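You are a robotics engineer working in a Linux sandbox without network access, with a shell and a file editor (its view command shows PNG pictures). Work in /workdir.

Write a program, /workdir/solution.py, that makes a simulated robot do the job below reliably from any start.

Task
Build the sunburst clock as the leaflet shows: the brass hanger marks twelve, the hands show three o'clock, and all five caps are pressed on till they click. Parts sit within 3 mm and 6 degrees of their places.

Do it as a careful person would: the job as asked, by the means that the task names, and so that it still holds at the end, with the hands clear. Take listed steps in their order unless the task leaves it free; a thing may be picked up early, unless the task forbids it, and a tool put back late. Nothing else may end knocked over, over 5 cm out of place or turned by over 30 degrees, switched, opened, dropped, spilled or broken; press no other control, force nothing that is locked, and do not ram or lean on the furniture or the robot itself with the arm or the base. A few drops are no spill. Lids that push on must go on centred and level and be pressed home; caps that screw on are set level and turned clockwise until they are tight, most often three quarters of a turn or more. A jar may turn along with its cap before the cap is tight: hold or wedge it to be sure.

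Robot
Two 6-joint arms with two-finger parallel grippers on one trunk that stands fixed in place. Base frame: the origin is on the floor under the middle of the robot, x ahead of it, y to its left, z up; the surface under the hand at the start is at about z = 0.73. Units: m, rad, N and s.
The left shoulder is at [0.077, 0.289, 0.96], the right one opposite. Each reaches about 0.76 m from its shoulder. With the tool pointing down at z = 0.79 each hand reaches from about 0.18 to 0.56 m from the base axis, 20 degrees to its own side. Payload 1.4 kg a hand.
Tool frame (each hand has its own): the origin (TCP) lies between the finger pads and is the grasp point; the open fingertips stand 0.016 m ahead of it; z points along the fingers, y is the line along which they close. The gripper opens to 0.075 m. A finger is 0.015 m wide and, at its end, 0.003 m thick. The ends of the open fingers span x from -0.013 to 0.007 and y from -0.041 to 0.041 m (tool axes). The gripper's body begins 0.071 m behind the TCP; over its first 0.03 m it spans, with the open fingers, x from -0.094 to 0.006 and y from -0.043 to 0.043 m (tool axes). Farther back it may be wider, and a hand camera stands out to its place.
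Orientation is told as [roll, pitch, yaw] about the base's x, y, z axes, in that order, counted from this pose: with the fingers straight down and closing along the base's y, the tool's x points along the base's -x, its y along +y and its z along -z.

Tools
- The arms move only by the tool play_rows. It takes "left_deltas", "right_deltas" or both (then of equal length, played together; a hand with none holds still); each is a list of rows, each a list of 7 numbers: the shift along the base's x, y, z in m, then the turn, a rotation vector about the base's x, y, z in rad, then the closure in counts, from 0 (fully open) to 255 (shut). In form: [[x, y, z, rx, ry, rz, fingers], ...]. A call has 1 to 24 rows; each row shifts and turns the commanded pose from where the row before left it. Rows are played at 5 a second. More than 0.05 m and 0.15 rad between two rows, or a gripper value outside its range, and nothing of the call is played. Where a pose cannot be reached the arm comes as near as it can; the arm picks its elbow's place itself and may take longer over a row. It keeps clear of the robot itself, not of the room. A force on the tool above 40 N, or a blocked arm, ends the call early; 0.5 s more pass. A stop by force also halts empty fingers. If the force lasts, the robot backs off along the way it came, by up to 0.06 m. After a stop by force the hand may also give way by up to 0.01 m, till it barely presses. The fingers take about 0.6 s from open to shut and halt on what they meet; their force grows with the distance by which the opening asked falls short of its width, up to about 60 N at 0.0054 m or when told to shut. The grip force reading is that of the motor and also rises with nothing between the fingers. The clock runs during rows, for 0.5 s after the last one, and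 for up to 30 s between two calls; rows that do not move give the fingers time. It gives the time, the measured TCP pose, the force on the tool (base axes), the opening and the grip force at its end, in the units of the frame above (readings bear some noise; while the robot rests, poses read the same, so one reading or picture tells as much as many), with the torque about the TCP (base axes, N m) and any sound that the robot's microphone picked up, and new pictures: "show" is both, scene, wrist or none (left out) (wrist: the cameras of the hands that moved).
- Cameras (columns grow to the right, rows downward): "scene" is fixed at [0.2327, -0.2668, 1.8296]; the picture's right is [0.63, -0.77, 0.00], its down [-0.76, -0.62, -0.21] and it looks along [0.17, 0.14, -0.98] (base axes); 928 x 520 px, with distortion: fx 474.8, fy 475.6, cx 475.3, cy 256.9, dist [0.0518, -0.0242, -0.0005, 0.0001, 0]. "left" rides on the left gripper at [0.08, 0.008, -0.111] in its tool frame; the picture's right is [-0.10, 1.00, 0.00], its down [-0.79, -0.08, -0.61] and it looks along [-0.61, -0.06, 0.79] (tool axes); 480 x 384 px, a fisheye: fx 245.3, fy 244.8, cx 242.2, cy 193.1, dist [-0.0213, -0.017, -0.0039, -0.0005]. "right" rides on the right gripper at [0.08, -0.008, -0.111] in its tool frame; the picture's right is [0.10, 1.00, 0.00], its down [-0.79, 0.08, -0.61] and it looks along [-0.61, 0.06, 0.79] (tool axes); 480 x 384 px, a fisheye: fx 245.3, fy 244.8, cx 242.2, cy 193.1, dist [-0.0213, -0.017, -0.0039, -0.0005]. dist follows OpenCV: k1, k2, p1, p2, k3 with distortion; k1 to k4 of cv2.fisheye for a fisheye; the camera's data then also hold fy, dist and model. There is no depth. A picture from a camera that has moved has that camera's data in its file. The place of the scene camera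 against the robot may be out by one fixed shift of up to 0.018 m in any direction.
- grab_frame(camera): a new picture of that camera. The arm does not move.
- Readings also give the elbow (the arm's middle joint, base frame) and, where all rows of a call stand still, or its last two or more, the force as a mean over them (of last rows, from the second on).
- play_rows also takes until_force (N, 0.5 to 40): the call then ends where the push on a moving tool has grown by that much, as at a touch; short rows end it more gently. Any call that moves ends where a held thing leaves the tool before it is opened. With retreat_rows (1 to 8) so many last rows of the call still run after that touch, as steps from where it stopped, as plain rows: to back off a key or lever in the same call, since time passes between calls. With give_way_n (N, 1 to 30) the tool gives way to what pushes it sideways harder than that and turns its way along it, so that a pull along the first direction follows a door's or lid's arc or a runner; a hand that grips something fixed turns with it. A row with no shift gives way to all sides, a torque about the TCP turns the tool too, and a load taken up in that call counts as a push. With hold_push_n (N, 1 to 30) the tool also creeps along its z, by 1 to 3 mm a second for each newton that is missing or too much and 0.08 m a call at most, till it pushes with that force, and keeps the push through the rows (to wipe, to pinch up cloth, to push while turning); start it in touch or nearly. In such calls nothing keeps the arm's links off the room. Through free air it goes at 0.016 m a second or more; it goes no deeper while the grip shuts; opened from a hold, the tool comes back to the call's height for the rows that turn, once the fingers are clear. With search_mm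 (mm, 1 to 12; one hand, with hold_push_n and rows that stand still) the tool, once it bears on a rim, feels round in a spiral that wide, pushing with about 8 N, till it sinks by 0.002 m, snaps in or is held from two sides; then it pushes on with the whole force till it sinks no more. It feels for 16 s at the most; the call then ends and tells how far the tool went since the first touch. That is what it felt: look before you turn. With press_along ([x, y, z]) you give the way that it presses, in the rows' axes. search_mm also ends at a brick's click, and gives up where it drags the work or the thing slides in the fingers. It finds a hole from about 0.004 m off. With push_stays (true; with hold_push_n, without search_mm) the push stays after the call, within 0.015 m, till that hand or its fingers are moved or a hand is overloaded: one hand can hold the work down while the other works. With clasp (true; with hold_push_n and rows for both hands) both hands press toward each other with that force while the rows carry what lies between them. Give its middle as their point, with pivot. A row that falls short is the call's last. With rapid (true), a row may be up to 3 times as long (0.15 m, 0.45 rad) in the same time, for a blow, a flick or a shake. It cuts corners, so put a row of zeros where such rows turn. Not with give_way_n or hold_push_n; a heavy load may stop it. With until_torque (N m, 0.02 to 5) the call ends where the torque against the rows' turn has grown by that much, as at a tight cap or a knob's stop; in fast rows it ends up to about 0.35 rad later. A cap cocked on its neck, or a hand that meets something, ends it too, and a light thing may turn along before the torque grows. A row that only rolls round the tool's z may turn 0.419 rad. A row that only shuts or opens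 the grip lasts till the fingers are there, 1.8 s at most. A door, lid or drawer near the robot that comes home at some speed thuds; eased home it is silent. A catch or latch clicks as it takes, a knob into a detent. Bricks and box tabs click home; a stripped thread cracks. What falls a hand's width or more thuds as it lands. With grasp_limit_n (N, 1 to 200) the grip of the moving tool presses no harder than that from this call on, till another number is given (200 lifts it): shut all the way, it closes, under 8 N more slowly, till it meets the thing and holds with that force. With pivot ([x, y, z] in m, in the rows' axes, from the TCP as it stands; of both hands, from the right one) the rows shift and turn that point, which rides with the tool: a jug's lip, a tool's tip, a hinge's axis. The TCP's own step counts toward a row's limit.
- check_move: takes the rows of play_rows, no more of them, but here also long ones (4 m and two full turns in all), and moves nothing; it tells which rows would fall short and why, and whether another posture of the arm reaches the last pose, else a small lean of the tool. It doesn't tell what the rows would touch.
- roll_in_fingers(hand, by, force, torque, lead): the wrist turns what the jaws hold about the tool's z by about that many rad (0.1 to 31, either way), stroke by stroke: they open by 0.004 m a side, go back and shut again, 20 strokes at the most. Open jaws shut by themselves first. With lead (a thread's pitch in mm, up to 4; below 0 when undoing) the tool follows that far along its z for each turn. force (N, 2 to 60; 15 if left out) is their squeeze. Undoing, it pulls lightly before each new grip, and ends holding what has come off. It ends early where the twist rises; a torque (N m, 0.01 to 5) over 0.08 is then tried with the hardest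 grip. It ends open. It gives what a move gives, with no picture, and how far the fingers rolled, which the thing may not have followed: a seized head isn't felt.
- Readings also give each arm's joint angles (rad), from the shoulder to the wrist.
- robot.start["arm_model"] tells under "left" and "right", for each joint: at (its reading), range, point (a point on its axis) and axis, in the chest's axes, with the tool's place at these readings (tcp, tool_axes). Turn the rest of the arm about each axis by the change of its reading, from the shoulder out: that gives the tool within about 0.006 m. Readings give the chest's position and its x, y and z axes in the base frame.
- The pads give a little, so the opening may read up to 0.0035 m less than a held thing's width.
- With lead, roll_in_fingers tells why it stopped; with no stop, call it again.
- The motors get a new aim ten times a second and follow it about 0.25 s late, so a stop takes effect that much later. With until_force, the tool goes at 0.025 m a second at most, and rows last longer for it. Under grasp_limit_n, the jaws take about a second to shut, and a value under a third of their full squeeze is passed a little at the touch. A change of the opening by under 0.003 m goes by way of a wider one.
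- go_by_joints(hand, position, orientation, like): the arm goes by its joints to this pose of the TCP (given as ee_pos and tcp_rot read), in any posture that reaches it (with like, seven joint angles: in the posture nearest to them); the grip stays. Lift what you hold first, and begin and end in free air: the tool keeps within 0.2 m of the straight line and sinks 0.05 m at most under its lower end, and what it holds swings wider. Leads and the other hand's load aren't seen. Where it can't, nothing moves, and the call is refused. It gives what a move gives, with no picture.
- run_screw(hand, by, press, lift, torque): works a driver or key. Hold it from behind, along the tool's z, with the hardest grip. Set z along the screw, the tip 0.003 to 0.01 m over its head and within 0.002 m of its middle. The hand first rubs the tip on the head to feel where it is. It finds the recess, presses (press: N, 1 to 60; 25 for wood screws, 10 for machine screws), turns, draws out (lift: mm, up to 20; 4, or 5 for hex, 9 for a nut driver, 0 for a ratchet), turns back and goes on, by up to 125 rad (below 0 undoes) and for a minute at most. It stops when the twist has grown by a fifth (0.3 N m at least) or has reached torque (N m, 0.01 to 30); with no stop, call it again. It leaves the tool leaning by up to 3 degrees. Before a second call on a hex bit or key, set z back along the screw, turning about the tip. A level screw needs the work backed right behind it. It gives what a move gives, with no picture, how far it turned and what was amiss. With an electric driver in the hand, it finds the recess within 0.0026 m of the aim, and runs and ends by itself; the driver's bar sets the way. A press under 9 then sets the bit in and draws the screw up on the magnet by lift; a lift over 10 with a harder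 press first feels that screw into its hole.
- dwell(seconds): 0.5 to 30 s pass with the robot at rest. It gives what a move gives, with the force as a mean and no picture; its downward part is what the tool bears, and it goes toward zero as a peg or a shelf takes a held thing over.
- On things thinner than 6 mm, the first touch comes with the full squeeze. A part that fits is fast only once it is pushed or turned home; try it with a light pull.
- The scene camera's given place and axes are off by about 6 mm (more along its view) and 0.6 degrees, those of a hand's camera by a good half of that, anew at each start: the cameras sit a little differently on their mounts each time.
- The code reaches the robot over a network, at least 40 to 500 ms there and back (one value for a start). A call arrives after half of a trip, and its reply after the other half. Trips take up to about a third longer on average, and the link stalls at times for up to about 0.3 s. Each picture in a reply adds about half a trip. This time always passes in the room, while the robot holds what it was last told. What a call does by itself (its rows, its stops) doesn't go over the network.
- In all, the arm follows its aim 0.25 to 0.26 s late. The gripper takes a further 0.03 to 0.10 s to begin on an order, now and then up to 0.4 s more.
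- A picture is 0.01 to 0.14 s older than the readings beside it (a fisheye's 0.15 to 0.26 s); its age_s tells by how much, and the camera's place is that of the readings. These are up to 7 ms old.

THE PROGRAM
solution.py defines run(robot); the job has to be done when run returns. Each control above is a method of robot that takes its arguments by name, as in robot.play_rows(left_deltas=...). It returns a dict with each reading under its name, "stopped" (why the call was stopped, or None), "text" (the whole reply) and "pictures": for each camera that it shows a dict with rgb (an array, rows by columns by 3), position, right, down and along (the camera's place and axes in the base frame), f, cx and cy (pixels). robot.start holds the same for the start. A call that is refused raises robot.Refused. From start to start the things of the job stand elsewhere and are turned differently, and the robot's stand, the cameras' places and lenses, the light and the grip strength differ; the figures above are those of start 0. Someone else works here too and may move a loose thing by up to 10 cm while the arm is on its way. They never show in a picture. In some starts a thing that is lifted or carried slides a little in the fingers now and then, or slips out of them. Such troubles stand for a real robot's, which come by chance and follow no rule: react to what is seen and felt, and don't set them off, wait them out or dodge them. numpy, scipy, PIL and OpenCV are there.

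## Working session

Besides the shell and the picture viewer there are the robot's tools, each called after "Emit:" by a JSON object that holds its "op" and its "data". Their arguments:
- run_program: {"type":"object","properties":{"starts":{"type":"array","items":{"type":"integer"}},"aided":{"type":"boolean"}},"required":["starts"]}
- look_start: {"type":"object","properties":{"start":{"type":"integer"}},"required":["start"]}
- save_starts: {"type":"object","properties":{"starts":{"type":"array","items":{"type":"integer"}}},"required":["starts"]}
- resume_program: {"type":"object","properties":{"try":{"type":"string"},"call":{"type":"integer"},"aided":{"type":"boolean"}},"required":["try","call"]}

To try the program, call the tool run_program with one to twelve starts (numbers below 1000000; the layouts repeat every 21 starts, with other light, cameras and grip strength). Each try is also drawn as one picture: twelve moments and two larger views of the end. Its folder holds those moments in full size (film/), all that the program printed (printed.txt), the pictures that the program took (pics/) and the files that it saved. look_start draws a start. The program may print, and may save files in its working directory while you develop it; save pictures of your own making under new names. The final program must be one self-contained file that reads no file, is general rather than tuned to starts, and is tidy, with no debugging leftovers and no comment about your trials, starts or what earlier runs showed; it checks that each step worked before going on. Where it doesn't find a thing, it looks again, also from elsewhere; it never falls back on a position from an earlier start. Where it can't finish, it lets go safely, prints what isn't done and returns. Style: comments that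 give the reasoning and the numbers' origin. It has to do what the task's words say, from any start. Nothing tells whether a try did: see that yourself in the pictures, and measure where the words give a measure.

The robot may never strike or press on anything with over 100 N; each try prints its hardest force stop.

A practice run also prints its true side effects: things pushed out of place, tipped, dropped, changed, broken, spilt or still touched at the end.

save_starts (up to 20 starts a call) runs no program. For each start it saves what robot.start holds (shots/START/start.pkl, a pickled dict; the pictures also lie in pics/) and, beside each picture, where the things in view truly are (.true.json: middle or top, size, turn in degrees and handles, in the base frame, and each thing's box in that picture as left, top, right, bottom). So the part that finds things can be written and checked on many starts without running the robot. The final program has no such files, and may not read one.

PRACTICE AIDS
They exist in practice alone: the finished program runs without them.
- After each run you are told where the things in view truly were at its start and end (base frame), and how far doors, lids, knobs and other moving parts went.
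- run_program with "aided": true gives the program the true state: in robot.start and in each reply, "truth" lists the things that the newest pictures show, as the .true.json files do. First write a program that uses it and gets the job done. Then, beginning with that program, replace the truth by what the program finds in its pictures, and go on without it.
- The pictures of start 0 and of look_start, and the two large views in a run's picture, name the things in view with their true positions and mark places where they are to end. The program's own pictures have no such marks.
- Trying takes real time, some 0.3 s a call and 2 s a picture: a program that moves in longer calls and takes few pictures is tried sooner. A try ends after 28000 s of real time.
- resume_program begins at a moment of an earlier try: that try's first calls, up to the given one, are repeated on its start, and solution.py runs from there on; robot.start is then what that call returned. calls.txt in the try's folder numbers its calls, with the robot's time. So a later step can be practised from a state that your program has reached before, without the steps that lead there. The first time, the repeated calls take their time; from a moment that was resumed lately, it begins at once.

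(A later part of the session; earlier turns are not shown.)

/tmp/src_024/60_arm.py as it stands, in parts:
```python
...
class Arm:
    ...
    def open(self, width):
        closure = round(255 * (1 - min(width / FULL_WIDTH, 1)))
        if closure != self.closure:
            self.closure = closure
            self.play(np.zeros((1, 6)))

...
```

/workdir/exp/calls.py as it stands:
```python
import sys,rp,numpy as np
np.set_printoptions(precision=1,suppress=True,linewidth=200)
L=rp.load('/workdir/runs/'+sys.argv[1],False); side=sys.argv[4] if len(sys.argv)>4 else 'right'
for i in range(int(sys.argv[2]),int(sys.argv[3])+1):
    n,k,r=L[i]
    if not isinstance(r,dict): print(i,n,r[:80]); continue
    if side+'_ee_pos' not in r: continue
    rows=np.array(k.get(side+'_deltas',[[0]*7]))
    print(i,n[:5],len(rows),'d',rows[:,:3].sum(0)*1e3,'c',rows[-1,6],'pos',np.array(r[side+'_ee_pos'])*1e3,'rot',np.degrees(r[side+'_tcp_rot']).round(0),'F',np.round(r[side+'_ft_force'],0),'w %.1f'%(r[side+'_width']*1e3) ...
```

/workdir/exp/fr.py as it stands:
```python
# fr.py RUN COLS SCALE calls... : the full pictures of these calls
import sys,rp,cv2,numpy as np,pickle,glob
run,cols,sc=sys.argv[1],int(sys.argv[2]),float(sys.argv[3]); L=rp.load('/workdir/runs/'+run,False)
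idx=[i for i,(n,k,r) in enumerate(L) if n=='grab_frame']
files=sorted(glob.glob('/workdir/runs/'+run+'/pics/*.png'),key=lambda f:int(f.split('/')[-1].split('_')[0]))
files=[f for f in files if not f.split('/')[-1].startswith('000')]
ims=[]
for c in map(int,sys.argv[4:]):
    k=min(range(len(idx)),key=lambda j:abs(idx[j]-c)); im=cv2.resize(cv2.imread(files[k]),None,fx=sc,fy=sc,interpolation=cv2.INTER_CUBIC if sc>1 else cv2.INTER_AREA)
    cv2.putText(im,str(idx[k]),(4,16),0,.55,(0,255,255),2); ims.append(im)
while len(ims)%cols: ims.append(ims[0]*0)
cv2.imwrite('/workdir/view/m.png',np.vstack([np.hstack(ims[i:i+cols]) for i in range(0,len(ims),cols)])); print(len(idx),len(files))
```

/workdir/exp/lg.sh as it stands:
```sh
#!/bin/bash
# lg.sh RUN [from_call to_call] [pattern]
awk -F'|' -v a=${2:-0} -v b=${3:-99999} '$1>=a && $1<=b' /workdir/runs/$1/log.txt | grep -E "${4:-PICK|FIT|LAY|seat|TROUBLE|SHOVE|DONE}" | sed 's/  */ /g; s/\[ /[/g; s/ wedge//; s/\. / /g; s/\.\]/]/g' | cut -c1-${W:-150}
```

```bash
cd /workdir; W=170 exp/lg.sh 025_start232 0 99999 "PICK|LAY|TROUBLE|SHOVE|DONE|FIT|felt|drop |hover|seen|slot" | awk -F'|' '$1>=330' | head -130
```

```text
332|576 slot [-1.4 2.2 0.9 0.5 0.5 -0.1] 10.69
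338|584 hover [0.1 0.2 -0.1 -0 -0.7 -0.1]
344|593 drop 0.0 width 33.0 [-0 0.1 -0 ]
347|599 felt 1.48
351|604 DONE maple at 4 [0 0 0 0 0 0]
351|604 PICK maple [514.2 -581.7 746.9] right cost 6.91 risk 2.91 lean 17.96 turn 10.0 z 1.44 w 42.45 56.45
355|615 seen maple 0.78 [0.3 -7.8 -0.5 -1.2 -0.3 -1.1]
361|624 LAY maple [340 -660 730] cost 4.54 onward 2.77 spare 28.65
369|638 PICK maple [340.9 -659.7 736.5] right cost 2.76 risk 0.97 direct fine lean 11.0 turn 0.0 z 6.7 w 43.0 57.0
373|648 seen maple 0.69 [-0.9 -1.4 1.7 -0.1 -0.8 -1.6]
380|660 FIT maple at 1 1.65
385|670 slot [0.4 -0.8 -1.1 -0.3 -0.1 -0.1] 9.22
402|698 hover [-0.2 0.3 -0.3 -0.2 -0.1 0.1]
410|709 drop 0.0 width 33.8 [-1.8 -0.7 -1.1]
413|715 felt 1.09
417|721 DONE maple at 1 [0 0 0 0 0 0]
417|721 SHOVE maple [380.3 -394.6 745.7] right risk inf gain 15.28 [-95.6 54.4 0 ] 11.0 lean 20.0 1.32
420|733 seen maple 0.41 [1.3 -6.7 0.3 -18 3.8 0.4]
420|733 PICK walnut [389.6 -362.4 745.2] right cost 6.02 risk 2.02 lean 10.0 turn 0.0 z 1.41 w 46.0 60.0
423|741 seen walnut 0.81 [-0.9 1.5 0.2 0.8 -0.3 1.1]
429|750 LAY walnut [340 -660 730] cost 2.5 onward 0.52 spare 28.65
437|766 PICK maple [382 -399.5 744.5] right cost 6.13 risk 2.13 lean 10.0 turn 0.0 z 1.41 w 40.0 54.0
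439|770 seen maple 0.03 [-3.2 -3.9 -0.4 16.8 -6.3 -14.8]
441|775 PICK maple [396.7 -166.4 780.3] right cost 4.15 risk 0.15 lean 0.0 turn 0.0 z 1.5 w 46.0 60.0
444|783 seen maple 0.87 [9.3 15.2 -12.3 1.8 -0.1 0.4]
444|783 PICK maple [524.3 -41.3 744.7] right cost 4.44 risk 0.44 lean 22.0 turn 0.0 z 1.5 w 43.0 57.0
448|792 seen maple 0.76 [-1.1 -0.1 0.9 0.3 0.8 -0.4]
453|798 LAY maple [400 -380 739] cost 4.34 onward 2.8 spare 28.65
460|812 PICK maple [396.5 -378.9 745.5] right cost 2.5 risk 0.9 direct fine lean 11.0 turn 0.0 z 6.7 w 43.0 57.0
464|823 seen maple 0.72 [-0.2 -1.2 0.6 0 -0.4 0 ]
471|833 FIT maple at 10 1.52
475|843 slot [-0.9 0.7 -1.1 0.1 0.1 0 ] 7.76
481|851 hover [-0 -0.5 -0 -0 -0.9 -0.4]
487|859 TROUBLE the right arm stopped: stopped in row 2 (right hand): the held thing left the tool; the commanded pose is now the measured one
491|863 PICK maple [509.8 -101.6 774.1] right cost 4.56 risk 0.56 lean 15.0 turn 10.0 z 1.5 w 45.4 59.4
494|867 seen maple 0.75 [-0.8 -0.5 0.7 0.3 1.6 0.2]
499|874 LAY maple [400 -380 739] cost 3.82 onward 2.48 spare 34.77
505|885 PICK maple [397.2 -380.4 745.5] right cost 2.34 risk 0.73 direct fine lean 11.0 turn 0.0 z 6.7 w 43.0 57.0
508|889 seen maple 0.7 [-0.5 -0.2 0.5 0 -0.5 -0.2]
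515|900 LAY maple [400 -380 739] cost 3.24 onward 2.43 spare 34.77
521|908 PICK maple [397.6 -378.5 745.5] right cost 3.86 risk 2.23 direct fine lean 11.0 turn 0.0 z 6.7 w 43.0 57.0
524|912 seen maple 0.71 [0.8 3.9 0.6 -0.2 -0.6 0.7]
532|924 FIT maple at 10 1.76
536|934 slot [-1.3 2 -0.8 0.2 0.3 -0.1] 9.17
543|945 hover [0.3 0.2 0.1 0.2 -0.5 -0.3]
551|956 drop 0.0 width 39.4 [-0 -0.6 -1.3]
564|974 hover [1.6 1.1 -0.5 -1.2 -5.5 1.2]
572|985 drop 0.0 width 34.3 [-1.4 -0.2 -0.2]
578|994 TROUBLE the right arm can't get there
587|1010 felt 7.41
589|1013 PICK maple [502.1 -129 776.5] right cost 4.75 risk 0.75 lean 34.0 turn 0.0 z 1.5 w 43.0 57.0
592|1017 seen maple 0.69 [9.9 -4.2 -3.6 4 -6.4 -12.1]
592|1017 PICK maple [508.9 -132.4 771.5] right cost 5.79 risk 1.79 lean 28.0 turn 10.0 z 1.5 w 39.49 53.49
595|1024 seen maple 0.73 [-1 0.7 0.1 0.2 0.1 0.5]
601|1031 LAY maple [400 -380 739] cost 3.91 onward 2.64 spare 34.77
607|1044 PICK maple [403.2 -382.3 745.5] right cost 2.5 risk 0.73 direct fine lean 11.0 turn 0.0 z 6.7 w 43.0 57.0
610|1047 seen maple 0.73 [0.5 -1.1 0.5 0.3 -0.3 -0.4]
617|1058 FIT maple at 10 1.83
622|1069 slot [-0.3 0.1 -0.4 0 0.1 -0.5] 10.45
630|1079 hover [0.5 -0.4 0.6 0 0.2 0.2]
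636|1087 drop 0.0 width 39.3 [0.4 0.1 -0.1]
649|1104 hover [6 -1.5 4.9 0.7 -4.1 -2.8]
657|1115 drop 0.0 width 33.0 [-0.5 -0.5 -1.5]
660|1121 felt 6.4
665|1126 seen maple 0.82 [7.9 1.3 7.1 6.3 -4.2 -2.4]
665|1126 PICK maple [504.8 -124.4 772.9] right cost 8.7 risk 1.7 lean 28.0 turn 20.0 z 1.5 w 49.7 63.7
668|1130 seen maple 0.73 [-1.2 0.3 0.4 2.1 5.1 0.7]
674|1141 LAY maple [400 -380 739] cost 3.87 onward 2.52 spare 34.77
675|1144 TROUBLE the right arm stopped: stopped in row 10 (right hand): the held thing left the tool; the commanded pose is now the measured one
677|1147 LAY maple [400 -380 739] cost 1.56 onward 0.3 spare 34.77
688|1163 PICK maple [397.2 -165.3 779.7] right cost 4.95 risk 0.95 lean 22.0 turn 0.0 z 1.5 w 43.0 57.0
691|1170 seen maple 0.75 [8.6 14.5 -12.1 0.7 -0.5 -0.7]
697|1184 PICK maple [509.1 -113.7 772.2] right cost 6.37 risk 1.67 lean 22.0 turn 20.0 z 1.5 w 49.32 63.32
702|1198 seen maple 0.81 [-9.3 -1.8 6 5.3 3.6 9.7]
702|1198 PICK maple [502.3 -115.5 776.8] right cost 6.11 risk 2.11 lean 15.0 turn 20.0 z 1.5 w 50.34 64.34
706|1208 seen maple 0.72 [-0.3 0.4 -0.6 -0.9 0.9 0.2]
713|1218 LAY maple [380 -380 739] cost 4.02 onward 2.44 spare 24.83
720|1233 PICK maple [378 -379.4 745.5] right cost 2.41 risk 0.73 direct fine lean 11.0 turn 0.0 z 6.7 w 43.0 57.0
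724|1244 seen maple 0.69 [-0.9 1.8 -0 -0.4 0.1 0.2]
732|1256 FIT maple at 10 1.76
737|1268 slot [-0.4 1 -1.2 0.4 0.4 -0 ] 8.93
742|1275 hover [-0.6 -0.1 -0.4 -0.2 -0.2 0.1]
749|1285 drop 0.0 width 34.3 [0.6 -0.3 -0.9]
765|1309 hover [5.9 -2 3.4 -0.7 -1.4 0.1]
771|1316 drop 0.0 width 33.3 [0.4 -0.1 0 ]
774|1321 felt 5.32
779|1327 seen maple 0.61 [7.3 5.5 6 9.8 -1.7 -0.7]
779|1327 PICK maple [504.8 -120.8 771.4] right cost 8.46 risk 1.46 lean 15.0 turn 20.0 z 1.5 w 49.7 63.7
782|1332 seen maple 0.71 [-1.7 -1.7 1.9 -0.9 3.1 0.8]
789|1342 LAY maple [400 -380 739] cost 3.8 onward 2.46 spare 34.77
795|1354 PICK maple [396.4 -379.1 745.5] right cost 2.51 risk 0.73 direct fine lean 11.0 turn 0.0 z 6.7 w 43.0 57.0
798|1357 seen maple 0.75 [0.2 0.7 0.6 0.1 -0.1 -0 ]
805|1367 FIT maple at 10 1.92
811|1382 slot [-0.4 0.8 -1 0.1 0.3 -0.1] 9.45
818|1394 hover [-0.4 -0.3 -0.4 0 -0.4 0.1]
824|1402 drop 0.0 width 34.2 [1.8 -0.7 -0.4]
826|1405 TROUBLE the right arm stopped: stopped in row 1 (right hand): the held thing left the tool; the commanded pose is now the measured one
832|1412 PICK maple [509.9 -97.5 774.4] right cost 4.63 risk 0.63 lean 22.0 turn 10.0 z 1.5 w 45.4 59.4
835|1417 seen maple 0.74 [0.1 -0.3 0.2 -0 0.1 0.1]
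840|1424 LAY maple [400 -380 739] cost 3.87 onward 2.53 spare 34.77
846|1435 PICK maple [397.1 -380.8 745.5] right cost 2.41 risk 0.73 direct fine lean 11.0 turn 0.0 z 6.7 w 43.0 57.0
849|1439 seen maple 0.75 [1.5 5.1 0.6 0.5 -0.4 0.3]
857|1453 FIT maple at 10 1.84
863|1468 slot [-0 0 -0.3 -0.1 0.3 -0.1] 10.56
```

```bash
cd /workdir; W=150 exp/lg.sh 025_start232 471 490 "."; W=150 exp/lg.sh 025_start232 536 590 "look|load|hover|drop|cage|perched|TROUB|felt"; cd exp;  export OMP_NUM_THREADS=1; python3 calls.py 025_start232 480 489
```

```text
471|833 look 0.44 163 [-1.4 -0.1 -1 0.3 0.1 -0.1]
471|833 load 0.84 0.84 80 [-1.8 0.1 0.4 0.7 0.4 1 ]
471|833 FIT maple at 10 1.52
473|838 look 0.61 252 [-0.1 0.8 -0.1 0.1 0.1 0.2]
473|838 load 0.87 0.87 80 [-1.9 0.1 0.4 0.6 0.1 1 ]
473|838 miss [0.3 0.3 -4.9]
474|841 miss [0 -0.5 -0.8]
475|843 miss [1 0.4 1.1]
475|843 slot [-0.9 0.7 -1.1 0.1 0.1 0 ] 7.76
477|844 look 0.55 271 [0.4 -0.1 0.5 0 0 0.1]
477|844 load 0.83 0.83 80 [-2.2 0.1 0.4 0.8 -0.4 0.8]
477|844 miss [-1.5 0.8 0 ]
478|847 miss [-1.8 0.6 -0.6]
479|849 miss [-0.4 0.4 0.2]
480|851 miss [-0.2 0.3 0.1]
481|851 look 0.53 274 [0.4 -0.2 0.4 0.1 -0 0.1]
481|851 load 0.83 0.83 76 [-2.2 0.1 0.4 0.7 -0.5 0.9]
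481|851 hover [-0 -0.5 -0 -0 -0.9 -0.4]
483|853 cage [-1.4 -1.4 0.5]
484|855 cage [-0.6 2.9 -0.1]
485|856 cage [-0.5 1.5 0.3]
485|856 miss [1.6 -0.4 -0.3]
487|859 TROUBLE the right arm stopped: stopped in row 2 (right hand): the held thing left the tool; the commanded pose is now the measured one
538|937 look 0.54 266 [0.3 -0.2 -0 0 0.1 0.1]
538|937 load 0.81 0.81 80 [1.4 -0 -0.3 -0.2 0 -0.5]
543|945 look 0.56 266 [0 -0.1 0.1 0.1 0.1 0.1]
543|945 load 0.83 0.83 82 [1.4 0 -0.3 -0.2 -0.1 -0.5]
543|945 hover [0.3 0.2 0.1 0.2 -0.5 -0.3]
545|947 cage [-0.1 -2.9 1 ]
546|949 cage [0.4 2.7 0.2]
547|950 cage [0.4 1.2 1.5]
551|956 drop 0.0 width 39.4 [-0 -0.6 -1.3]
552|956 look 0.54 262 [-0 -0.7 -0.2 0 0.1 0.1]
552|956 load 0.48 0.48 66 [-1.7 1.1 0.3 0.8 -1.5 0.7]
552|956 perched [1 1.1 5 -0.8 -6.2 -0.8]
555|960 look 0.55 270 [0.4 -0.1 -0 0.1 -0 -0 ]
555|960 load 0.31 0.66 64 [-8.6 1.1 0.6 -2.3 -7.1 0.5]
560|968 look 0.56 259 [-0.7 0 -0.8 0 0.1 0.1]
560|968 load 0.63 0.63 71 [-0.3 0 0 -0.9 -1.3 0.1]
564|974 look 0.59 266 [-0.2 1.8 -0.5 0.2 0.2 0.2]
564|974 load 0.61 0.61 70 [0 0.1 -0 0.5 -6.1 -0.9]
564|974 hover [1.6 1.1 -0.5 -1.2 -5.5 1.2]
566|976 cage [-1.1 -1.9 0.5]
567|978 cage [0.6 2.6 0.1]
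568|979 cage [1.4 0.3 2.4]
572|985 drop 0.0 width 34.3 [-1.4 -0.2 -0.2]
573|985 look 0.58 264 [0.2 0.1 -0.6 0.1 0.1 0.1]
573|985 load 0.3 0.63 63 [4.9 -4.6 -4.6 0.4 -0.5 0.7]
573|985 perched [-6.5 -5.7 9.8 -0.5 -5.3 -0.8]
578|994 look 0.58 263 [0.1 0.7 -0.3 0.1 0.1 0.1]
578|994 load 0.41 0.41 50 [0.9 0.3 -0.1 -0.1 -2.4 0.4]
578|994 TROUBLE the right arm can't get there
581|997 look 0.59 309 [-0.2 0.3 -0.4 0 0.3 0 ]
584|1004 look None None [0 -0 0 -0 0 -0]
587|1010 felt 7.41
480 play_ 7 d [-0.4  0.8 -0.4] c 142.0 pos [ 502.9 -137.1  789.8] rot [ 3. -7. 62.] F [4. 2. 0.] w 39.8  
482 play_ 1 d [0. 0. 0.] c 104.0 pos [ 502.9 -136.9  789.9] rot [ 3. -7. 62.] F [4. 1. 1.] w 44.9  
483 play_ 3 d [ 2.6 -4.8 -4.6] c 104.0 pos [ 503.8 -140.3  790.2] rot [ 4. -7. 62.] F [-8. -2.  0.] w 44.9  
484 play_ 5 d [-5.1  8.6  9.1] c 104.0 pos [ 499.6 -135.4  789.7] rot [ 4. -7. 62.] F [ 7.  2. -1.] w 44.9  
485 play_ 3 d [ 2.8 -9.5 -9. ] c 104.0 pos [ 501.6 -138.6  789.8] rot [ 4. -7. 62.] F [-7. -2.  1.] w 44.9  
486 play_ 1 d [-1.5  4.   4.6] c 104.0 pos [ 501.7 -137.9  791.2] rot [ 4. -7. 62.] F [4. 3. 0.] w 44.9  
487 play_ 2 d [0. 0. 0.] c 142.0 pos [ 501.  -138.   790.5] rot [ 4. -7. 62.] F [-0.  0. -0.] w 33.0  stopped in row 2 (right hand): the held 
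488 go_by 1 d [0. 0. 0.] c 0 pos [ 501.  -137.8  790.6] rot [ 4. -7. 62.] F [ 0.  0. -0.] w 33.0  
489 play_ 1 d [0. 0. 0.] c 109.0 pos [ 500.9 -137.6  790.6] rot [ 4. -7. 62.] F [-0.  0.  0.] w 42.8  
```

```bash
cd /workdir/exp; export OMP_NUM_THREADS=1; python3 fr.py 025_start232 3 1.3 481 543 552 555 564 573
```

```text
183 183
```

View /workdir/view/m.png

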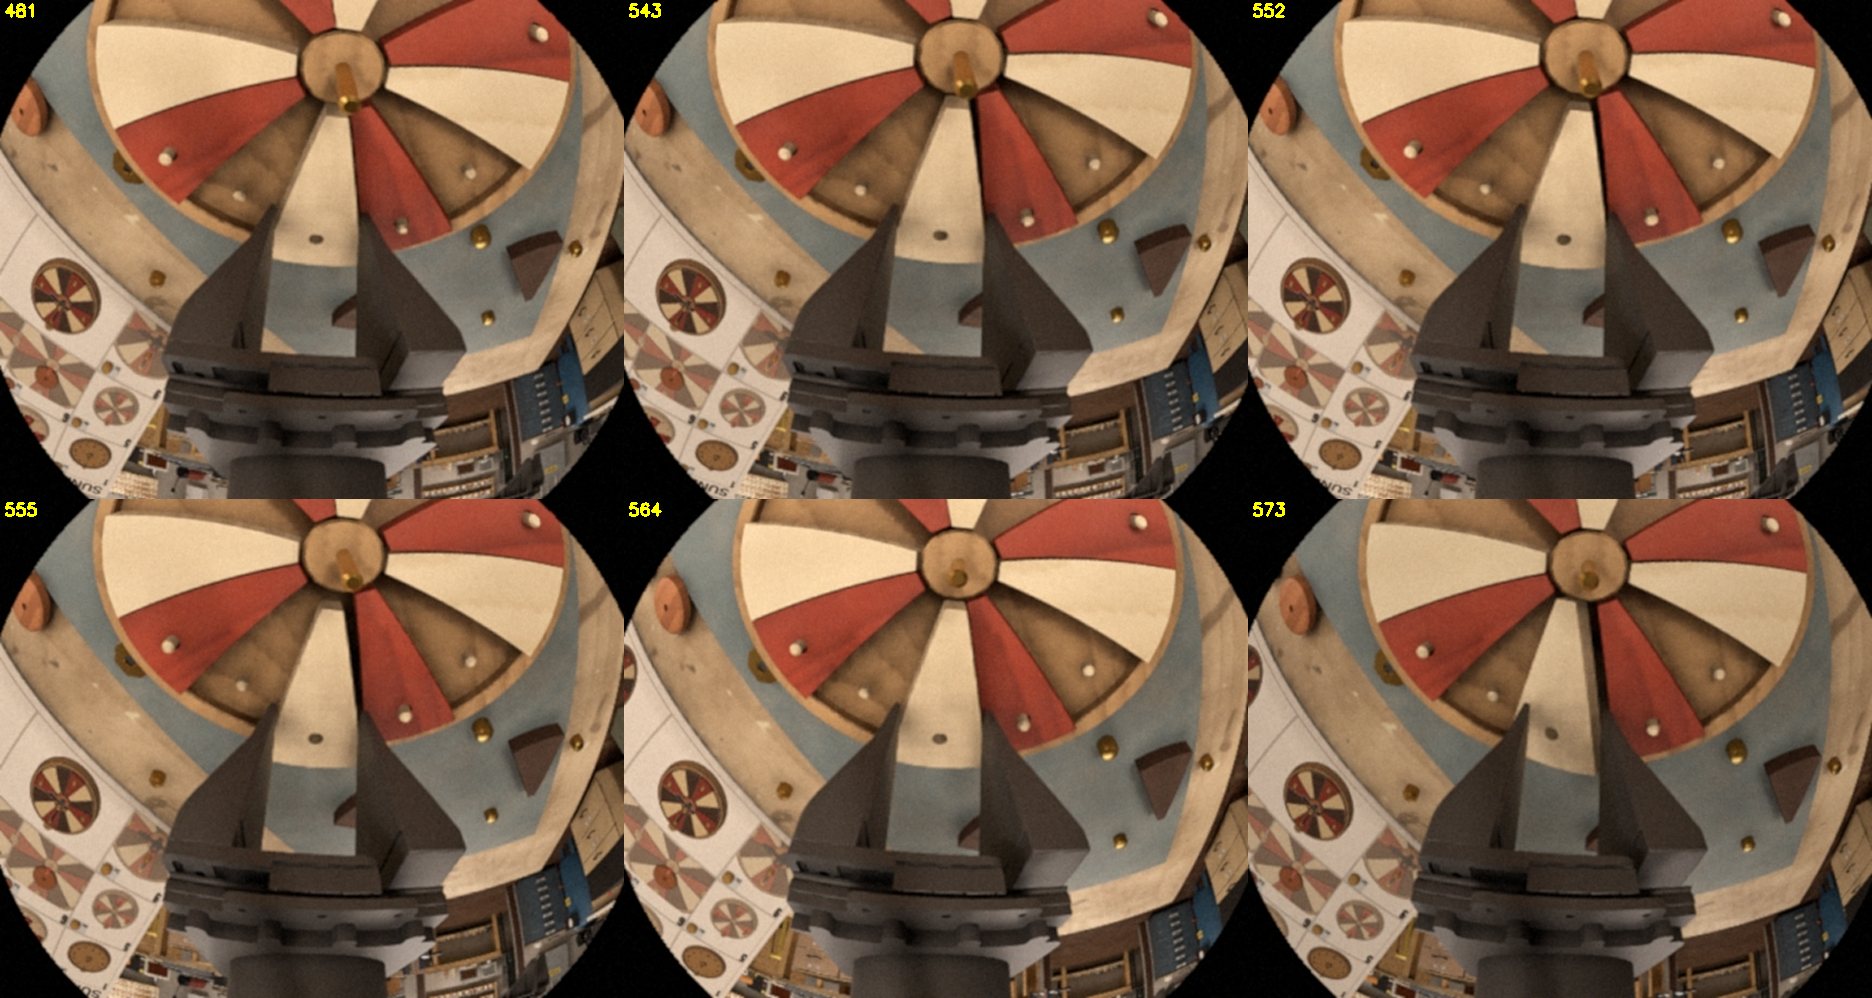

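```bash
cd /workdir; cat > exp/ds.py <<'E'
# statistics of drop_in attempts
import glob,re,sys,collections
rows=[]
for r in sorted(glob.glob('/workdir/runs/02[345]_start*')):
    cur=None
    for l in open(r+'/log.txt'):
        t=l.split()
        if len(t)<2: continue
        if t[1]=='FIT':
            cur=None
            if t[2] in('maple','walnut'):
                cur=dict(run=r.split('/')[-1],kind=t[2],hour=int(t[5]),cost=float(t[6]),call=t[0],ev=[],pick=pick); rows.append(cur)
        if t[1]=='PICK':
            pick=l; 
            if cur: cur['ev'].append('repick')
            cur=None
        if t[1]=='gripped': gw=float(t[2])
        if cur is None: continue
        nums=lambda s:[float(x) for x in re.findall(r'-?\d+\.?\d*',s)]
        if t[1]=='hover': cur['ev'].append(('h',nums(l.split('hover')[1]))); cur.setdefault('gw',gw)
        if t[1]=='drop': cur['ev'].append(('d',float(t[4])))
        if t[1]=='felt': cur['ev'].append(('f',float(t[2])))
        if t[1]=='TROUBLE': cur['ev'].append('T')
        if t[1]=='DONE': cur['ev'].append('DONE'); cur=None
by=collections.defaultdict(list)
for c in rows:
    n=sum(e[0]=='d' for e in c['ev'] if not isinstance(e,str)); c['n']=n; c['ok']='DONE' in c['ev']
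    by[c['hour']].append(c)
if __name__=='__main__':
    for h in sorted(by): print(h,len(by[h]),'first',sum(c['ok'] and c['n']==1 for c in by[h]),'later',[c['n'] for c in by[h] if c['ok'] and c['n']!=1],'failed',sum(not c['ok'] for c in by[h]))
    for c in rows:
        if not(c['ok'] and c['n']==1):
            print(c['run'][:3]+c['run'][9:],c['call'].split('|')[0],c['hour'],c['cost'],'lean',c['pick'].split('lean')[1].split()[0],'gw',c.get('gw'),' '.join(e if isinstance(e,str) else 'h(%.1f %.1f)'%tuple(e[1][:2]) if e[0]=='h' else '%s%.1f'%e for e in c['ev']))
E
python3 exp/ds.py
```

```text
1 36 first 31 later [2, 2, 3] failed 2
2 33 first 29 later [3, 3, 3] failed 1
4 35 first 30 later [2, 3, 2, 5] failed 1
5 32 first 28 later [3, 3, 2, 3] failed 0
7 36 first 28 later [2, 2, 2, 3, 3, 2] failed 2
8 32 first 28 later [0, 2, 7, 2] failed 0
10 39 first 28 later [2, 3, 2, 3] failed 7
11 38 first 23 later [3, 2, 7, 4, 3, 3, 2] failed 8
02310 502 11 0.75 lean 11.0 gw None repick
02316 390 7 0.41 lean 11.0 gw None T repick
02316 466 7 0.4 lean 4.0 gw None T repick
02318 401 11 0.45 lean 0.0 gw None repick
0235 428 1 0.71 lean 11.0 gw None T repick
024211 714 11 2.61 lean 11.0 gw 40.6 h(-2.8 0.1) d39.4 T repick
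024211 766 11 2.86 lean 11.0 gw None T repick
024214 409 8 0.49 lean 0.0 gw None T f0.4 DONE
024214 553 11 0.97 lean 11.0 gw 41.4 h(-1.6 0.2) d44.0 h(-0.4 -0.0) d45.1 h(-0.7 -0.0) d0.0 f0.7 DONE
024215 618 11 1.31 lean 11.0 gw None repick
024215 645 11 1.18 lean 11.0 gw 41.5 h(1.8 1.3) d41.6 h(-2.3 -0.3) d0.0 f0.5 DONE
024216 500 2 1.0 lean 4.0 gw None T repick
024218 516 10 0.78 lean 11.0 gw None T repick
025222 494 4 0.35 lean 4.0 gw 42.2 h(-0.1 -0.5) d35.3 h(1.5 1.1) d33.4 f-0.2 DONE
025223 393 7 0.42 lean 11.0 gw 41.7 h(0.0 0.1) d34.3 h(-0.1 0.1) d33.9 f1.0 DONE
025223 503 2 0.63 lean 0.0 gw 42.1 h(0.1 0.5) d34.7 h(-3.3 -0.4) d34.3 h(-0.7 -1.6) d33.9 f1.3 DONE
025223 570 8 0.69 lean 4.0 gw 39.4 h(-2.3 -0.3) d34.7 h(-1.5 -1.1) d33.1 f1.4 DONE
025223 634 11 1.1 lean 11.0 gw 41.3 h(0.6 -0.3) d34.3 h(2.8 -0.3) d35.1 h(-5.5 -0.4) d34.3 h(0.1 -0.9) d37.8 h(-0.4 0.1) d34.7 h(-0.2 -0.3) d35.1 h(-0.7 0.0) d33.1 f-0.8 DONE
025224 181 7 0.39 lean 7.0 gw 40.6 h(-0.4 -0.2) d35.6 h(1.4 0.3) d33.0 f-0.1 DONE
025224 484 11 1.06 lean 11.0 gw 41.7 h(0.1 -0.6) d35.0 h(-0.3 -0.4) d35.0 h(-0.3 -0.0) d34.7 h(-0.3 -0.2) d33.0 f0.8 DONE
025225 284 7 0.42 lean 11.0 gw 40.7 h(0.2 0.3) d35.5 h(2.1 -0.6) d34.0 f0.2 DONE
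025225 376 4 0.35 lean 15.0 gw 41.8 h(0.0 0.5) d34.4 h(-0.2 0.3) d34.8 h(3.0 -0.2) d34.0 f0.3 DONE
025225 591 2 0.47 lean 0.0 gw 39.2 h(-0.3 -0.2) d35.9 h(-0.7 -0.1) d34.4 h(0.2 -0.3) d32.9 f0.1 DONE
025226 266 7 0.56 lean 4.0 gw 42.5 h(-0.0 0.6) d35.5 h(1.8 0.4) d34.8 h(2.8 0.3) d33.5 f0.8 DONE
025226 358 10 0.7 lean 11.0 gw 41.3 h(0.1 -0.5) d34.3 h(0.2 -0.3) d33.5 f0.6 DONE
025226 436 1 0.87 lean 11.0 gw 41.5 h(0.4 0.0) d35.7 h(1.2 -0.9) d33.0 f0.6 DONE
025226 579 5 0.75 lean 4.0 gw 43.2 h(1.1 -0.5) d35.5 h(1.4 0.6) d34.8 h(1.8 0.3) d33.8 f10.1 f1.1 DONE
025227 217 7 0.4 lean 7.0 gw 42.3 h(0.7 0.1) d35.0 h(1.2 0.5) d35.0 h(2.2 0.5) d33.0 f-0.4 DONE
025227 499 5 0.42 lean 11.0 gw 42.0 h(0.1 0.1) d35.0 h(0.8 0.1) d35.0 h(2.4 -0.5) d33.0 f0.2 DONE
025227 651 11 0.66 lean 11.0 gw 41.2 h(1.4 -1.0) d41.7 h(0.9 -1.3) d39.8 h(1.7 -0.3) d33.3 f0.5 DONE
025228 213 10 0.37 lean 0.0 gw 42.3 h(-0.1 0.6) d35.4 h(0.8 0.2) d34.8 h(1.8 0.2) d34.2 f-0.0 DONE
025228 288 7 0.51 lean 11.0 gw 43.0 h(-0.4 0.3) d34.5 h(1.3 1.0) d33.2 f-0.5 DONE
025229 234 4 0.42 lean 4.0 gw 42.2 h(-0.4 0.2) d35.0 h(-0.3 0.3) d33.0 f0.8 DONE
025229 279 1 0.55 lean 11.0 gw 41.6 h(-0.6 -0.1) d34.7 h(-0.5 0.3) d33.3 f0.2 DONE
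025229 437 8 0.56 lean 4.0 gw 40.9 h(-0.6 0.1) d35.6 h(0.6 -0.1) d34.7 h(-1.1 -0.2) d35.0 h(-4.2 -0.8) d35.3 h(-4.0 -0.7) d35.0 h(-4.7 -1.3) d38.3 h(-4.1 -0.9) d33.0 f-0.7 DONE
025229 749 11 1.17 lean 11.0 gw 41.9 h(-0.5 0.3) d38.0 h(-1.7 -0.5) d35.0 h(0.1 -0.2) d34.7 h(-0.3 -0.1) d35.3 h(-6.2 2.0) d35.0 h(-3.1 -0.5) d35.0 h(-0.0 -0.2) d35.3 repick
025230 303 1 0.75 lean 11.0 gw None repick
025230 390 10 0.79 lean 11.0 gw 42.3 h(0.3 -0.2) d35.0 h(-0.3 0.6) d34.0 f0.6 DONE
025230 479 2 0.6 lean 4.0 gw 42.0 h(-0.2 -0.1) d34.8 h(1.8 0.1) d35.3 h(-0.1 0.0) d33.7 f0.5 DONE
025230 623 11 1.47 lean 11.0 gw None repick
025230 659 11 1.75 lean 11.0 gw 41.4 h(-1.3 -0.6) d40.3 h(-0.1 -0.4) d33.4 f6.1 f7.0 repick
025231 233 1 0.68 lean 11.0 gw 42.2 h(-0.0 0.1) d34.7 h(-2.1 0.8) d34.3 h(-1.2 0.4) d33.7 f0.3 DONE
025231 328 4 0.37 lean 7.0 gw 41.3 h(-0.6 0.4) d34.3 h(-0.3 0.2) d35.0 h(2.1 1.5) d34.7 h(1.0 0.0) d38.3 h(1.2 0.4) d33.3 f0.7 DONE
025231 463 10 0.7 lean 11.0 gw 41.3 h(0.2 -0.5) d34.3 h(1.6 -0.7) d35.6 h(-1.0 0.1) d33.7 f-0.0 DONE
025231 534 5 0.41 lean 4.0 gw 41.3 h(-0.4 0.0) d34.3 h(1.7 0.0) d34.0 f0.5 DONE
025231 622 8 0.8 lean 4.0 gw 41.6 h(-0.6 -0.3) d34.3 h(-2.4 -1.1) d33.0 f0.7 DONE
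025231 701 11 0.98 lean 11.0 gw 41.9 h(0.6 -0.4) d35.0 h(-3.7 -0.2) d34.7 h(0.2 0.2) d33.0 f0.6 DONE
025232 287 4 0.63 lean 4.0 gw None T repick
025232 471 10 1.52 lean 11.0 gw 39.9 h(-0.0 -0.5) T repick
025232 532 10 1.76 lean 11.0 gw 41.8 h(0.3 0.2) d39.4 h(1.6 1.1) d34.3 T f7.4 repick
025232 617 10 1.83 lean 11.0 gw 40.1 h(0.5 -0.4) d39.3 h(6.0 -1.5) d33.0 f6.4 repick
025232 732 10 1.76 lean 11.0 gw 40.6 h(-0.6 -0.1) d34.3 h(5.9 -2.0) d33.3 f5.3 repick
025232 805 10 1.92 lean 11.0 gw 41.5 h(-0.4 -0.3) d34.2 T repick
025232 857 10 1.84 lean 11.0 gw None 
025233 516 5 0.48 lean 0.0 gw 42.3 h(0.3 0.1) d34.7 h(1.5 0.1) d35.6 h(2.1 -0.0) d33.9 f2.9 f-0.3 DONE
025233 609 11 0.92 lean 11.0 gw 41.7 h(0.5 -0.1) d34.7 h(-3.0 -0.3) d33.3 f0.2 DONE
```

```bash
cd /workdir; sed -n 60,117p src/35_models.py; cat src/70_grasps.py
```

```text
    `crown` the direction in which that one's top points here."""

    def __init__(self, name, count, shape, tint, is_round=False, upright=None, crown=(0, 0, 1)):
        self.name, self.count, self.shape, self.tint, self.is_round = name, count, shape, tint, is_round
        self.upright, self.crown, self.postures = upright or self, np.array(crown), []
        self.upright.postures.append(self)
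        self.corners = np.vstack(shape.solids)
        self.height = self.corners[:, 2].max()
        grid = np.mgrid[-72:73:1.5, -30:31:1.5].reshape(2, -1).T * MM
        self.footprint = grid[shape.top(grid) > 0]
        self.tops = np.c_[self.footprint, shape.top(self.footprint)]
        self.middle = np.average(self.footprint, 0, self.tops[:, 2])
        self.radius = norm(self.footprint - self.middle).max()


PADAUK = Kind("padauk wedge", 4, wedge_shape() + bore(3, WEDGE_THICK / MM), ((0.70, -0.16, -0.5), (0.1, 0.06, 0.35)))
MAPLE = Kind("maple wedge", 4, wedge_shape(), ((0.10, -0.13, 0.47), (0.035, 0.04, 0.14)))
WALNUT = Kind("walnut wedge", 4, wedge_shape(), ((0.27, -0.14, -0.6), (0.055, 0.06, 0.25)))
ROSETTE = Kind("rosette", 1, lathe([(25, 1), (25, 8.2)], 48, 3 * MM) + bore(3.1, 8.2),
               ((0.44, -0.34, -0.2), (0.05, 0.06, 0.2)), is_round=True)
HOUR_HAND = Kind("hour hand", 1, hand_shape(36, 6.5, 52), ((0.06, 0.03, -0.85), (0.05, 0.06, 0.3)))
MINUTE_HAND = Kind("minute hand", 1, hand_shape(54, 4.5, 71), HOUR_HAND.tint)
CAP = Kind("cap", 5, lathe([(7.3, 0), (7.3, 8.5), (5, 10.7), (0.5, 11.8)], 20, 1.5 * MM),
           ((0.31, -0.72, -0.45), (0.09, 0.2, 0.4)), is_round=True)
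UPTURNED_CAP = Kind("upturned cap", 0, CAP.shape.moved(shift(z=CAP.height) @ ry(np.pi)) + bore(3, CAP.height / MM),
                    CAP.tint, is_round=True, upright=CAP, crown=(0, 0, -1))
LYING_CAP = Kind("lying cap", 0, CAP.shape.moved(shift(-CAP.height / 2, 0, 7.3 * MM) @ ry(np.pi / 2)),
                 CAP.tint, upright=CAP, crown=(1, 0, 0))
WEDGES, HANDS = [PADAUK, MAPLE, WALNUT], [HOUR_HAND, MINUTE_HAND]
INLAYS = [MAPLE, WALNUT]  # they go onto short pins, between wedges that are in their places
KINDS = WEDGES + [ROSETTE] + HANDS + [CAP]
BLOCK = 7 * MM  # the hands are delivered on blocks of this height
CLEAT = prism(rectangle((0.112, -0.017), (0.124, 0.017)), 0, 8 * MM)  # they hold the base on the board's diagonals


def board_shape():
    edges = prism(rectangle(BOARD_LOW, BOARD_HIGH), TABLE - BOARD_TOP, 0, 10 * MM).edges
    return Shape(edges[edges[:, 2] > -MM], [])


# A finger in the tool's frame, in mm: z, front edge x, inner face and outer face y (from the opening's edge).
FINGER = np.array([(16, -5.2, 0.15, 2.5), (4.4, -15.8, 0.15, 4.7), (-10, -28.7, 0.9, 7.2), (-22.6, -42, 2.2, 12.2),
                   (-40, -70, 2.6, 19.6), (-54, -96, 2.4, 24), (-63, -96, 2.4, 23)]) * MM
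FINGER_BACK = 7 * MM
FINGER_TIP = FINGER[0, 0]


def finger_rings(width, side):
    rings = [at_height(rectangle((front, width / 2 + inner), (FINGER_BACK, width / 2 + outer)), z)
             for z, front, inner, outer in FINGER[::-1]]
    return np.array(rings)[:, ::side] * (1, side, 1)


def fingertips_shape(width):
    """Only the outline of the fingers' ends: against the table it is sharp in any light."""
    edges = np.vstack([loft(finger_rings(width, side), 1.5 * MM).edges for side in (1, -1)])
    edges[:, 12] = 0
    return Shape(edges[edges[:, 2] > -30 * MM], [])


# ---------------------------------------------------------------- grasps

def gripper_points():
    """Points on the gripper's outside: x, y, z, the share of the opening that adds to y, and the room asked for."""
    depths = np.array([16, 12, 8, 4.4, -3, -10, -16, -23, -31, -40, -47, -54]) * MM
    front, inner, outer = (np.interp(-depths, -FINGER[:, 0], FINGER[:, k]) for k in (1, 2, 3))
    room = np.interp(-depths, [-0.005, 0.03], [1.2 * MM, 6 * MM])
    finger = [np.c_[x, side * y, depths, np.full(12, side / 2), room] for side in (1, -1)
              for x, y in ((front, inner), (front, outer), (np.full(12, FINGER_BACK), outer), (front / 2 + 0.003, outer))]
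    body = [(x, y, z, 0, 0.008) for x in np.linspace(-0.094, 0.006, 5) for y in (-0.043, 0, 0.043) for z in (-0.071, -0.11)]
    ball = [(x, y, np.cos(angle)) for angle in np.array([35, 65, 95]) * DEG for x, y in circle(np.sin(angle), 8)] + [(0, 0, 1)]
    camera = [(*np.array([0.083, 0, -0.116]) + 0.028 * np.array(point), 0, 0.004) for point in ball]
    bracket = [(x, y, -0.1, 0, 0.02) for x in (0.025, 0.045) for y in (-0.012, 0.012)]
    return np.vstack(finger + [body, camera, bracket])


GRIPPER = gripper_points()


def lowest_point(tool, width):
    local = GRIPPER[:, :3] + np.multiply.outer(width, GRIPPER[:, 3])[..., None] * (0, 1, 0)
    return apply(tool, local)[..., 2].min(-1)


class Obstacles:
    """A map of heights, widened by 2 mm for the fingertips and by 8 mm for the rest of the gripper."""

    def __init__(self, heights):
        self.near, self.wider, self.far = (cv2.dilate(heights, disc(by * MM)) for by in (2, 4, 8))

    def room(self, tools, width, tips=None):
        """Height to spare under the gripper at each pose of the tool."""
        local = GRIPPER[:, :3] + np.multiply.outer(width, GRIPPER[:, 3])[..., None] * (0, 1, 0)
        points = apply(tools, local)
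        at = cells(points)
        below = np.where(GRIPPER[:, 2] > 0, (self.near if tips is None else tips)[at], self.far[at])
        return (points[..., 2] - below - GRIPPER[:, 4]).min(-1)


def pinch(lean, side=0.0):
    """The tool with the middle of its fingertips at the origin, closing along y and leaning towards x."""
    return rx(side) @ ry(-lean) @ DOWN @ shift(-MM, 0, -FINGER_TIP)


def tipped(in_hand):
    """A held part's orientation once the tool has gone from one end of its lean to the other, by up to 79 degrees."""
    leans_out = inverse(in_hand)[2, 0] < 0
    return pinch((-34 if leans_out else 45) * DEG) @ in_hand


Grasps = namedtuple("Grasps", "pose width fine cost")
LEANS = (-26, -15, -11, -7, -4, 0, 4, 7, 11, 15, 22, 28, 34, 40, 45)
GROUNDED = 1.5  # mm; a grasp planned this low is made with the fingertips resting on the ground, so that height errors don't count


def grasp_table(kind):
    """Ways to hold a part: the tool's pose in its frame, the width held, whether the part can be fitted so, a cost."""
    # Each way: where along the part, the fingertips' height, the turn against the part (degrees), fine, cost.
    if kind in WEDGES:
        # Maple and walnut are taken near their top, so that the fingers stay above their neighbours on the clock.
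        ways = [(-7, z, 0, True, cost) for z, cost in ([(5, 0)] if kind is PADAUK else [(8, 0), (6.7, 0.3)]) + [(10, 0.5)]]
        # Gripped askew by 30 degrees, a wedge jams between the pads' slanted edges and is squeezed out.
        ways += [(x, z, turn, False, abs(x + 4) / 40 + (z > GROUNDED) + (turn / 20) ** 2) for x in (5, -4, -14, -26)
                 for z in (GROUNDED, 6) for turn in (0, 10, -10, 20, -20)]
    elif kind in HANDS:
        # Turned further than 30 degrees the fingers come over the blade, which is 2 mm high.
        ways = [(0, 3 if abs(turn) < 40 else 4.5, turn, abs(turn) < 40, abs(turn) / 40) for turn in range(-75, 91, 15)]
    elif kind is LYING_CAP:
        ways = [(0, GROUNDED, turn, turn == 0, abs(turn) / 20) for turn in (0, 20, -20, 70, -70, 90)]
    elif kind is UPTURNED_CAP:
        ways = [(0, GROUNDED, 0, True, 0)]
    else:
        ways = [(0, 3.2, 0, True, 0), (0, GROUNDED, 0, False, 0)]
    pad = np.array([(x, 0, z) for z in np.arange(16, -11, -0.5) * MM
                    for x in np.linspace(np.interp(z, FINGER[::-1, 0], FINGER[::-1, 1]), FINGER_BACK, 17)])
    rows = []
    for (x, z, turn, fine, cost), flip, lean in product(ways, [0] if kind.is_round else [0, 180], LEANS):
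        if abs(lean) in (4, 11) and not (fine and kind in WEDGES):
            continue
        frame = shift(x * MM) @ rz((turn + flip) * DEG)
        touching = apply(pinch(lean * DEG), pad)
        lift = z * MM - touching[:, 2].min()
        touching = (touching + (0, 0, lift))[touching[:, 2] + lift < kind.height]
        # The pads, which may lean, are set with the middle of what touches at the chosen place.
        along = (touching[:, 0].min() + touching[:, 0].max()) / 2 * (kind in WEDGES or kind is kind.upright and abs(lean) > 25)
        solid = apply(inverse(frame), kind.tops[kind.tops[:, 2] > z * MM])
        across = solid[abs(solid[:, 0]) < np.ptp(touching[:, 0]) / 2, 1]
        width = np.ptp(across) + MM
        # A wedge is pinched only where the pads end towards its wide end. Held by less than 3 mm there, it is squeezed out.
        outward = touching[:, 0] * np.cos(flip * DEG)
        shortfall = max(0, 4.4 - (kind.height - touching[outward > outward.max() - 5 * MM, 2].min()) / MM) * (kind in WEDGES)
        for side in (0,) if fine and kind in WEDGES else (0, -10, 10):
            pose = frame @ shift(-along, (across.min() + across.max()) / 2, lift + (width / 2 + 0.002) * abs(np.sin(side * DEG))) \
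                @ pinch(lean * DEG, side * DEG)
            depth = kind.height - touching[abs(touching[:, 0] - along) < 3 * MM, 2].min(initial=1) - width * abs(np.sin(side * DEG))
            if kind is kind.upright:
                # A shallow grip, or one that has to press, holds only with the fingers nearly upright.
                most = 15 if fine and kind in (*INLAYS, CAP) else 30
                suits, price = abs(lean) <= most, (lean / 45) ** 2 if z == GROUNDED else (lean / 30) ** 2 + 1.5 * (abs(lean) == most)
            else:
                # Tipped by 70 degrees or less, a cap comes to rest on its shoulder or falls back.
                suits = not -25 < lean < 35 and tipped(inverse(pose))[2, :3] @ kind.crown > kind.crown[2] + 0.5
                price = 2 * (suits and lean < 45)
            if width < FULL_WIDTH - 8 * MM and depth > 2 * MM and shortfall < 1.4:
                price += cost + abs(side) / 7 + max(2 * shortfall, 4 - depth / MM)
                # Fingers that lean far lose a wedge unless they take it level and near its middle;
                # from its point's side they also have to be low and straight.
                price += 4 * (kind in WEDGES and lean > 30 and (x < -10 or side != 0 or flip == 0 and (z > GROUNDED or abs(turn) > 10)))
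                rows.append((pose, width, fine and side == 0 and suits, price))
    return Grasps(*map(np.array, zip(*rows)))


def is_grounded(grasp, width):
    return lowest_point(grasp, width) < (GROUNDED + 0.7) * MM


def turned(kind, pose):
    """The poses at which a part looks the same."""
    return pose @ rz(np.arange(0, 360, 15) * DEG if kind.is_round else np.zeros(1))


def effort(arm, tools, rise, care=0.3):
    """A cost for reaching poses of the tool and for rising from them. It grows towards the joints' limits and the trunk,
    and, by the care that the work needs, as the elbow stretches: the tool's height then scatters more and more."""
    q = arm.joints(tools)
    margin = np.minimum(arm.chain.margin(q), arm.chain.margin(arm.joints(shift(z=rise) @ tools)))
    # The robot keeps camera, gripper and wrist 0.18 m ahead of its middle, and the camera off the forearm.
    ends = apply(tools, np.array([(0.09, 0, -0.111), (-0.1, 0, -0.09), -arm.chain.tcp]))
    margin = np.minimum(margin, 5 * np.maximum(ends[..., 0] - 0.195, abs(ends[..., 1]) - 0.36).min(-1))
    margin = np.minimum(margin, 2.8 - q[..., 2] + q[..., 3])
    scatter = (0.6 / np.sin(np.clip(q[..., 2], 0.2, np.pi / 2))) ** 4
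    folded = 8 * np.maximum(q[..., 2] - 2.2, 0)  # the forearm nears the trunk
    return np.where(margin > 0.02, 0.08 / (np.maximum(margin, 0) + 0.03) + np.minimum(care * scatter, 6) + folded, np.inf)


def pick_costs(arm, poses, grasps, obstacles):
    """For each way of holding a part and each of its equal poses: the cost of picking it so, and the opening to come with."""
    tools = poses @ grasps.pose[:, None]
    grounded = is_grounded(grasps.pose, grasps.width)[:, None]
    cost = effort(arm, tools, 15 * MM, np.where(grounded, 0.1, np.where(grasps.fine[:, None], 1.5, 0.3))) + grasps.cost[:, None]
    ok = np.isfinite(cost)
    tools[..., 2, 3] += 2 * MM * grounded  # the ground is no obstacle to these, even if the part seems a little lower than it is
    tools, width = tools[ok], np.broadcast_to(grasps.width[:, None], ok.shape)[ok]
    extra, opening = np.full(len(tools), np.inf), np.zeros(cost.shape)
    closes = obstacles.room(tools, width) > 0
    # A wide opening and room beside the fingers forgive more.
    for gap, tips, price in ((3.5 * MM, obstacles.near, 1.6), (3.5 * MM, obstacles.wider, 0.8), (7 * MM, obstacles.wider, 0)):
        wide = np.minimum(width + 2 * gap, FULL_WIDTH)
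        fits = closes & (obstacles.room(tools, wide, tips) > 0)
        extra[fits] = price
        opening[ok] = np.where(fits, wide, opening[ok])
    cost[ok] += extra
    return cost, opening


def place_costs(arm, poses, in_hand, width, obstacles, rise, care):
    """The cost of leaving a part at poses (second axis), for each way it is held (first axis)."""
    tools = poses @ inverse(in_hand)[:, None]
    cost = effort(arm, tools, rise, care)
    ok = np.isfinite(cost)
    width = np.broadcast_to(np.reshape(width, (-1, 1)), ok.shape)[ok]
    cost[ok] += np.where(np.minimum(obstacles.room(tools[ok], width), obstacles.room(tools[ok], width + 8 * MM)) > 0, 0, np.inf)
    return cost


def shoves(kind):
    """Ways to shove a part, in its frame: the point of its outline that is pushed, the direction, and its poses at every 5 mm."""
    ways = [(kind.middle, shift(*step), 27) for step in circle(5 * MM, 16)]
    # Pushed near one end, a wedge turns about the other.
    ways += [(np.array([x, 0]), shift(pivot) @ rz(sign * 5 * MM / (x - pivot)) @ shift(-pivot), 16)
             for x, pivot in np.array([(-42, 17), (8, -60)]) * MM for sign in (1, -1) if kind in WEDGES]
    for start, step, count in ways:
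        direction = unit(apply(step, np.r_[start, 0])[:2] - start)
        line = start - np.arange(80)[:, None] * MM * direction
        yield line[kind.shape.top(line) > 0][-1], direction, np.array([np.linalg.matrix_power(step, n) for n in range(count)])


def touch_poses(arm, point):
    """Poses at which the shut fingertips touch a level surface at a point, with a cost that grows with their lean."""
    lean, roll = np.array(list(product(range(0, 60, 5), range(-90, 91, 30)))).T * DEG
    outward = point[:2] - arm.chain.root[:2]
    tools = rz(np.arctan2(outward[1], outward[0])) @ ry(-lean) @ rz(roll) @ DOWN
    tips = apply(tools, GRIPPER[GRIPPER[:, 2] == GRIPPER[:, 2].max(), :3])
    lowest = np.exp(-(tips[..., 2:] - tips[..., 2:].min(1, keepdims=True)) / (0.3 * MM))
    return shift(*(point - (tips * lowest).sum(1) / lowest.sum(1)).T) @ tools, (lean / 0.7) ** 2
```

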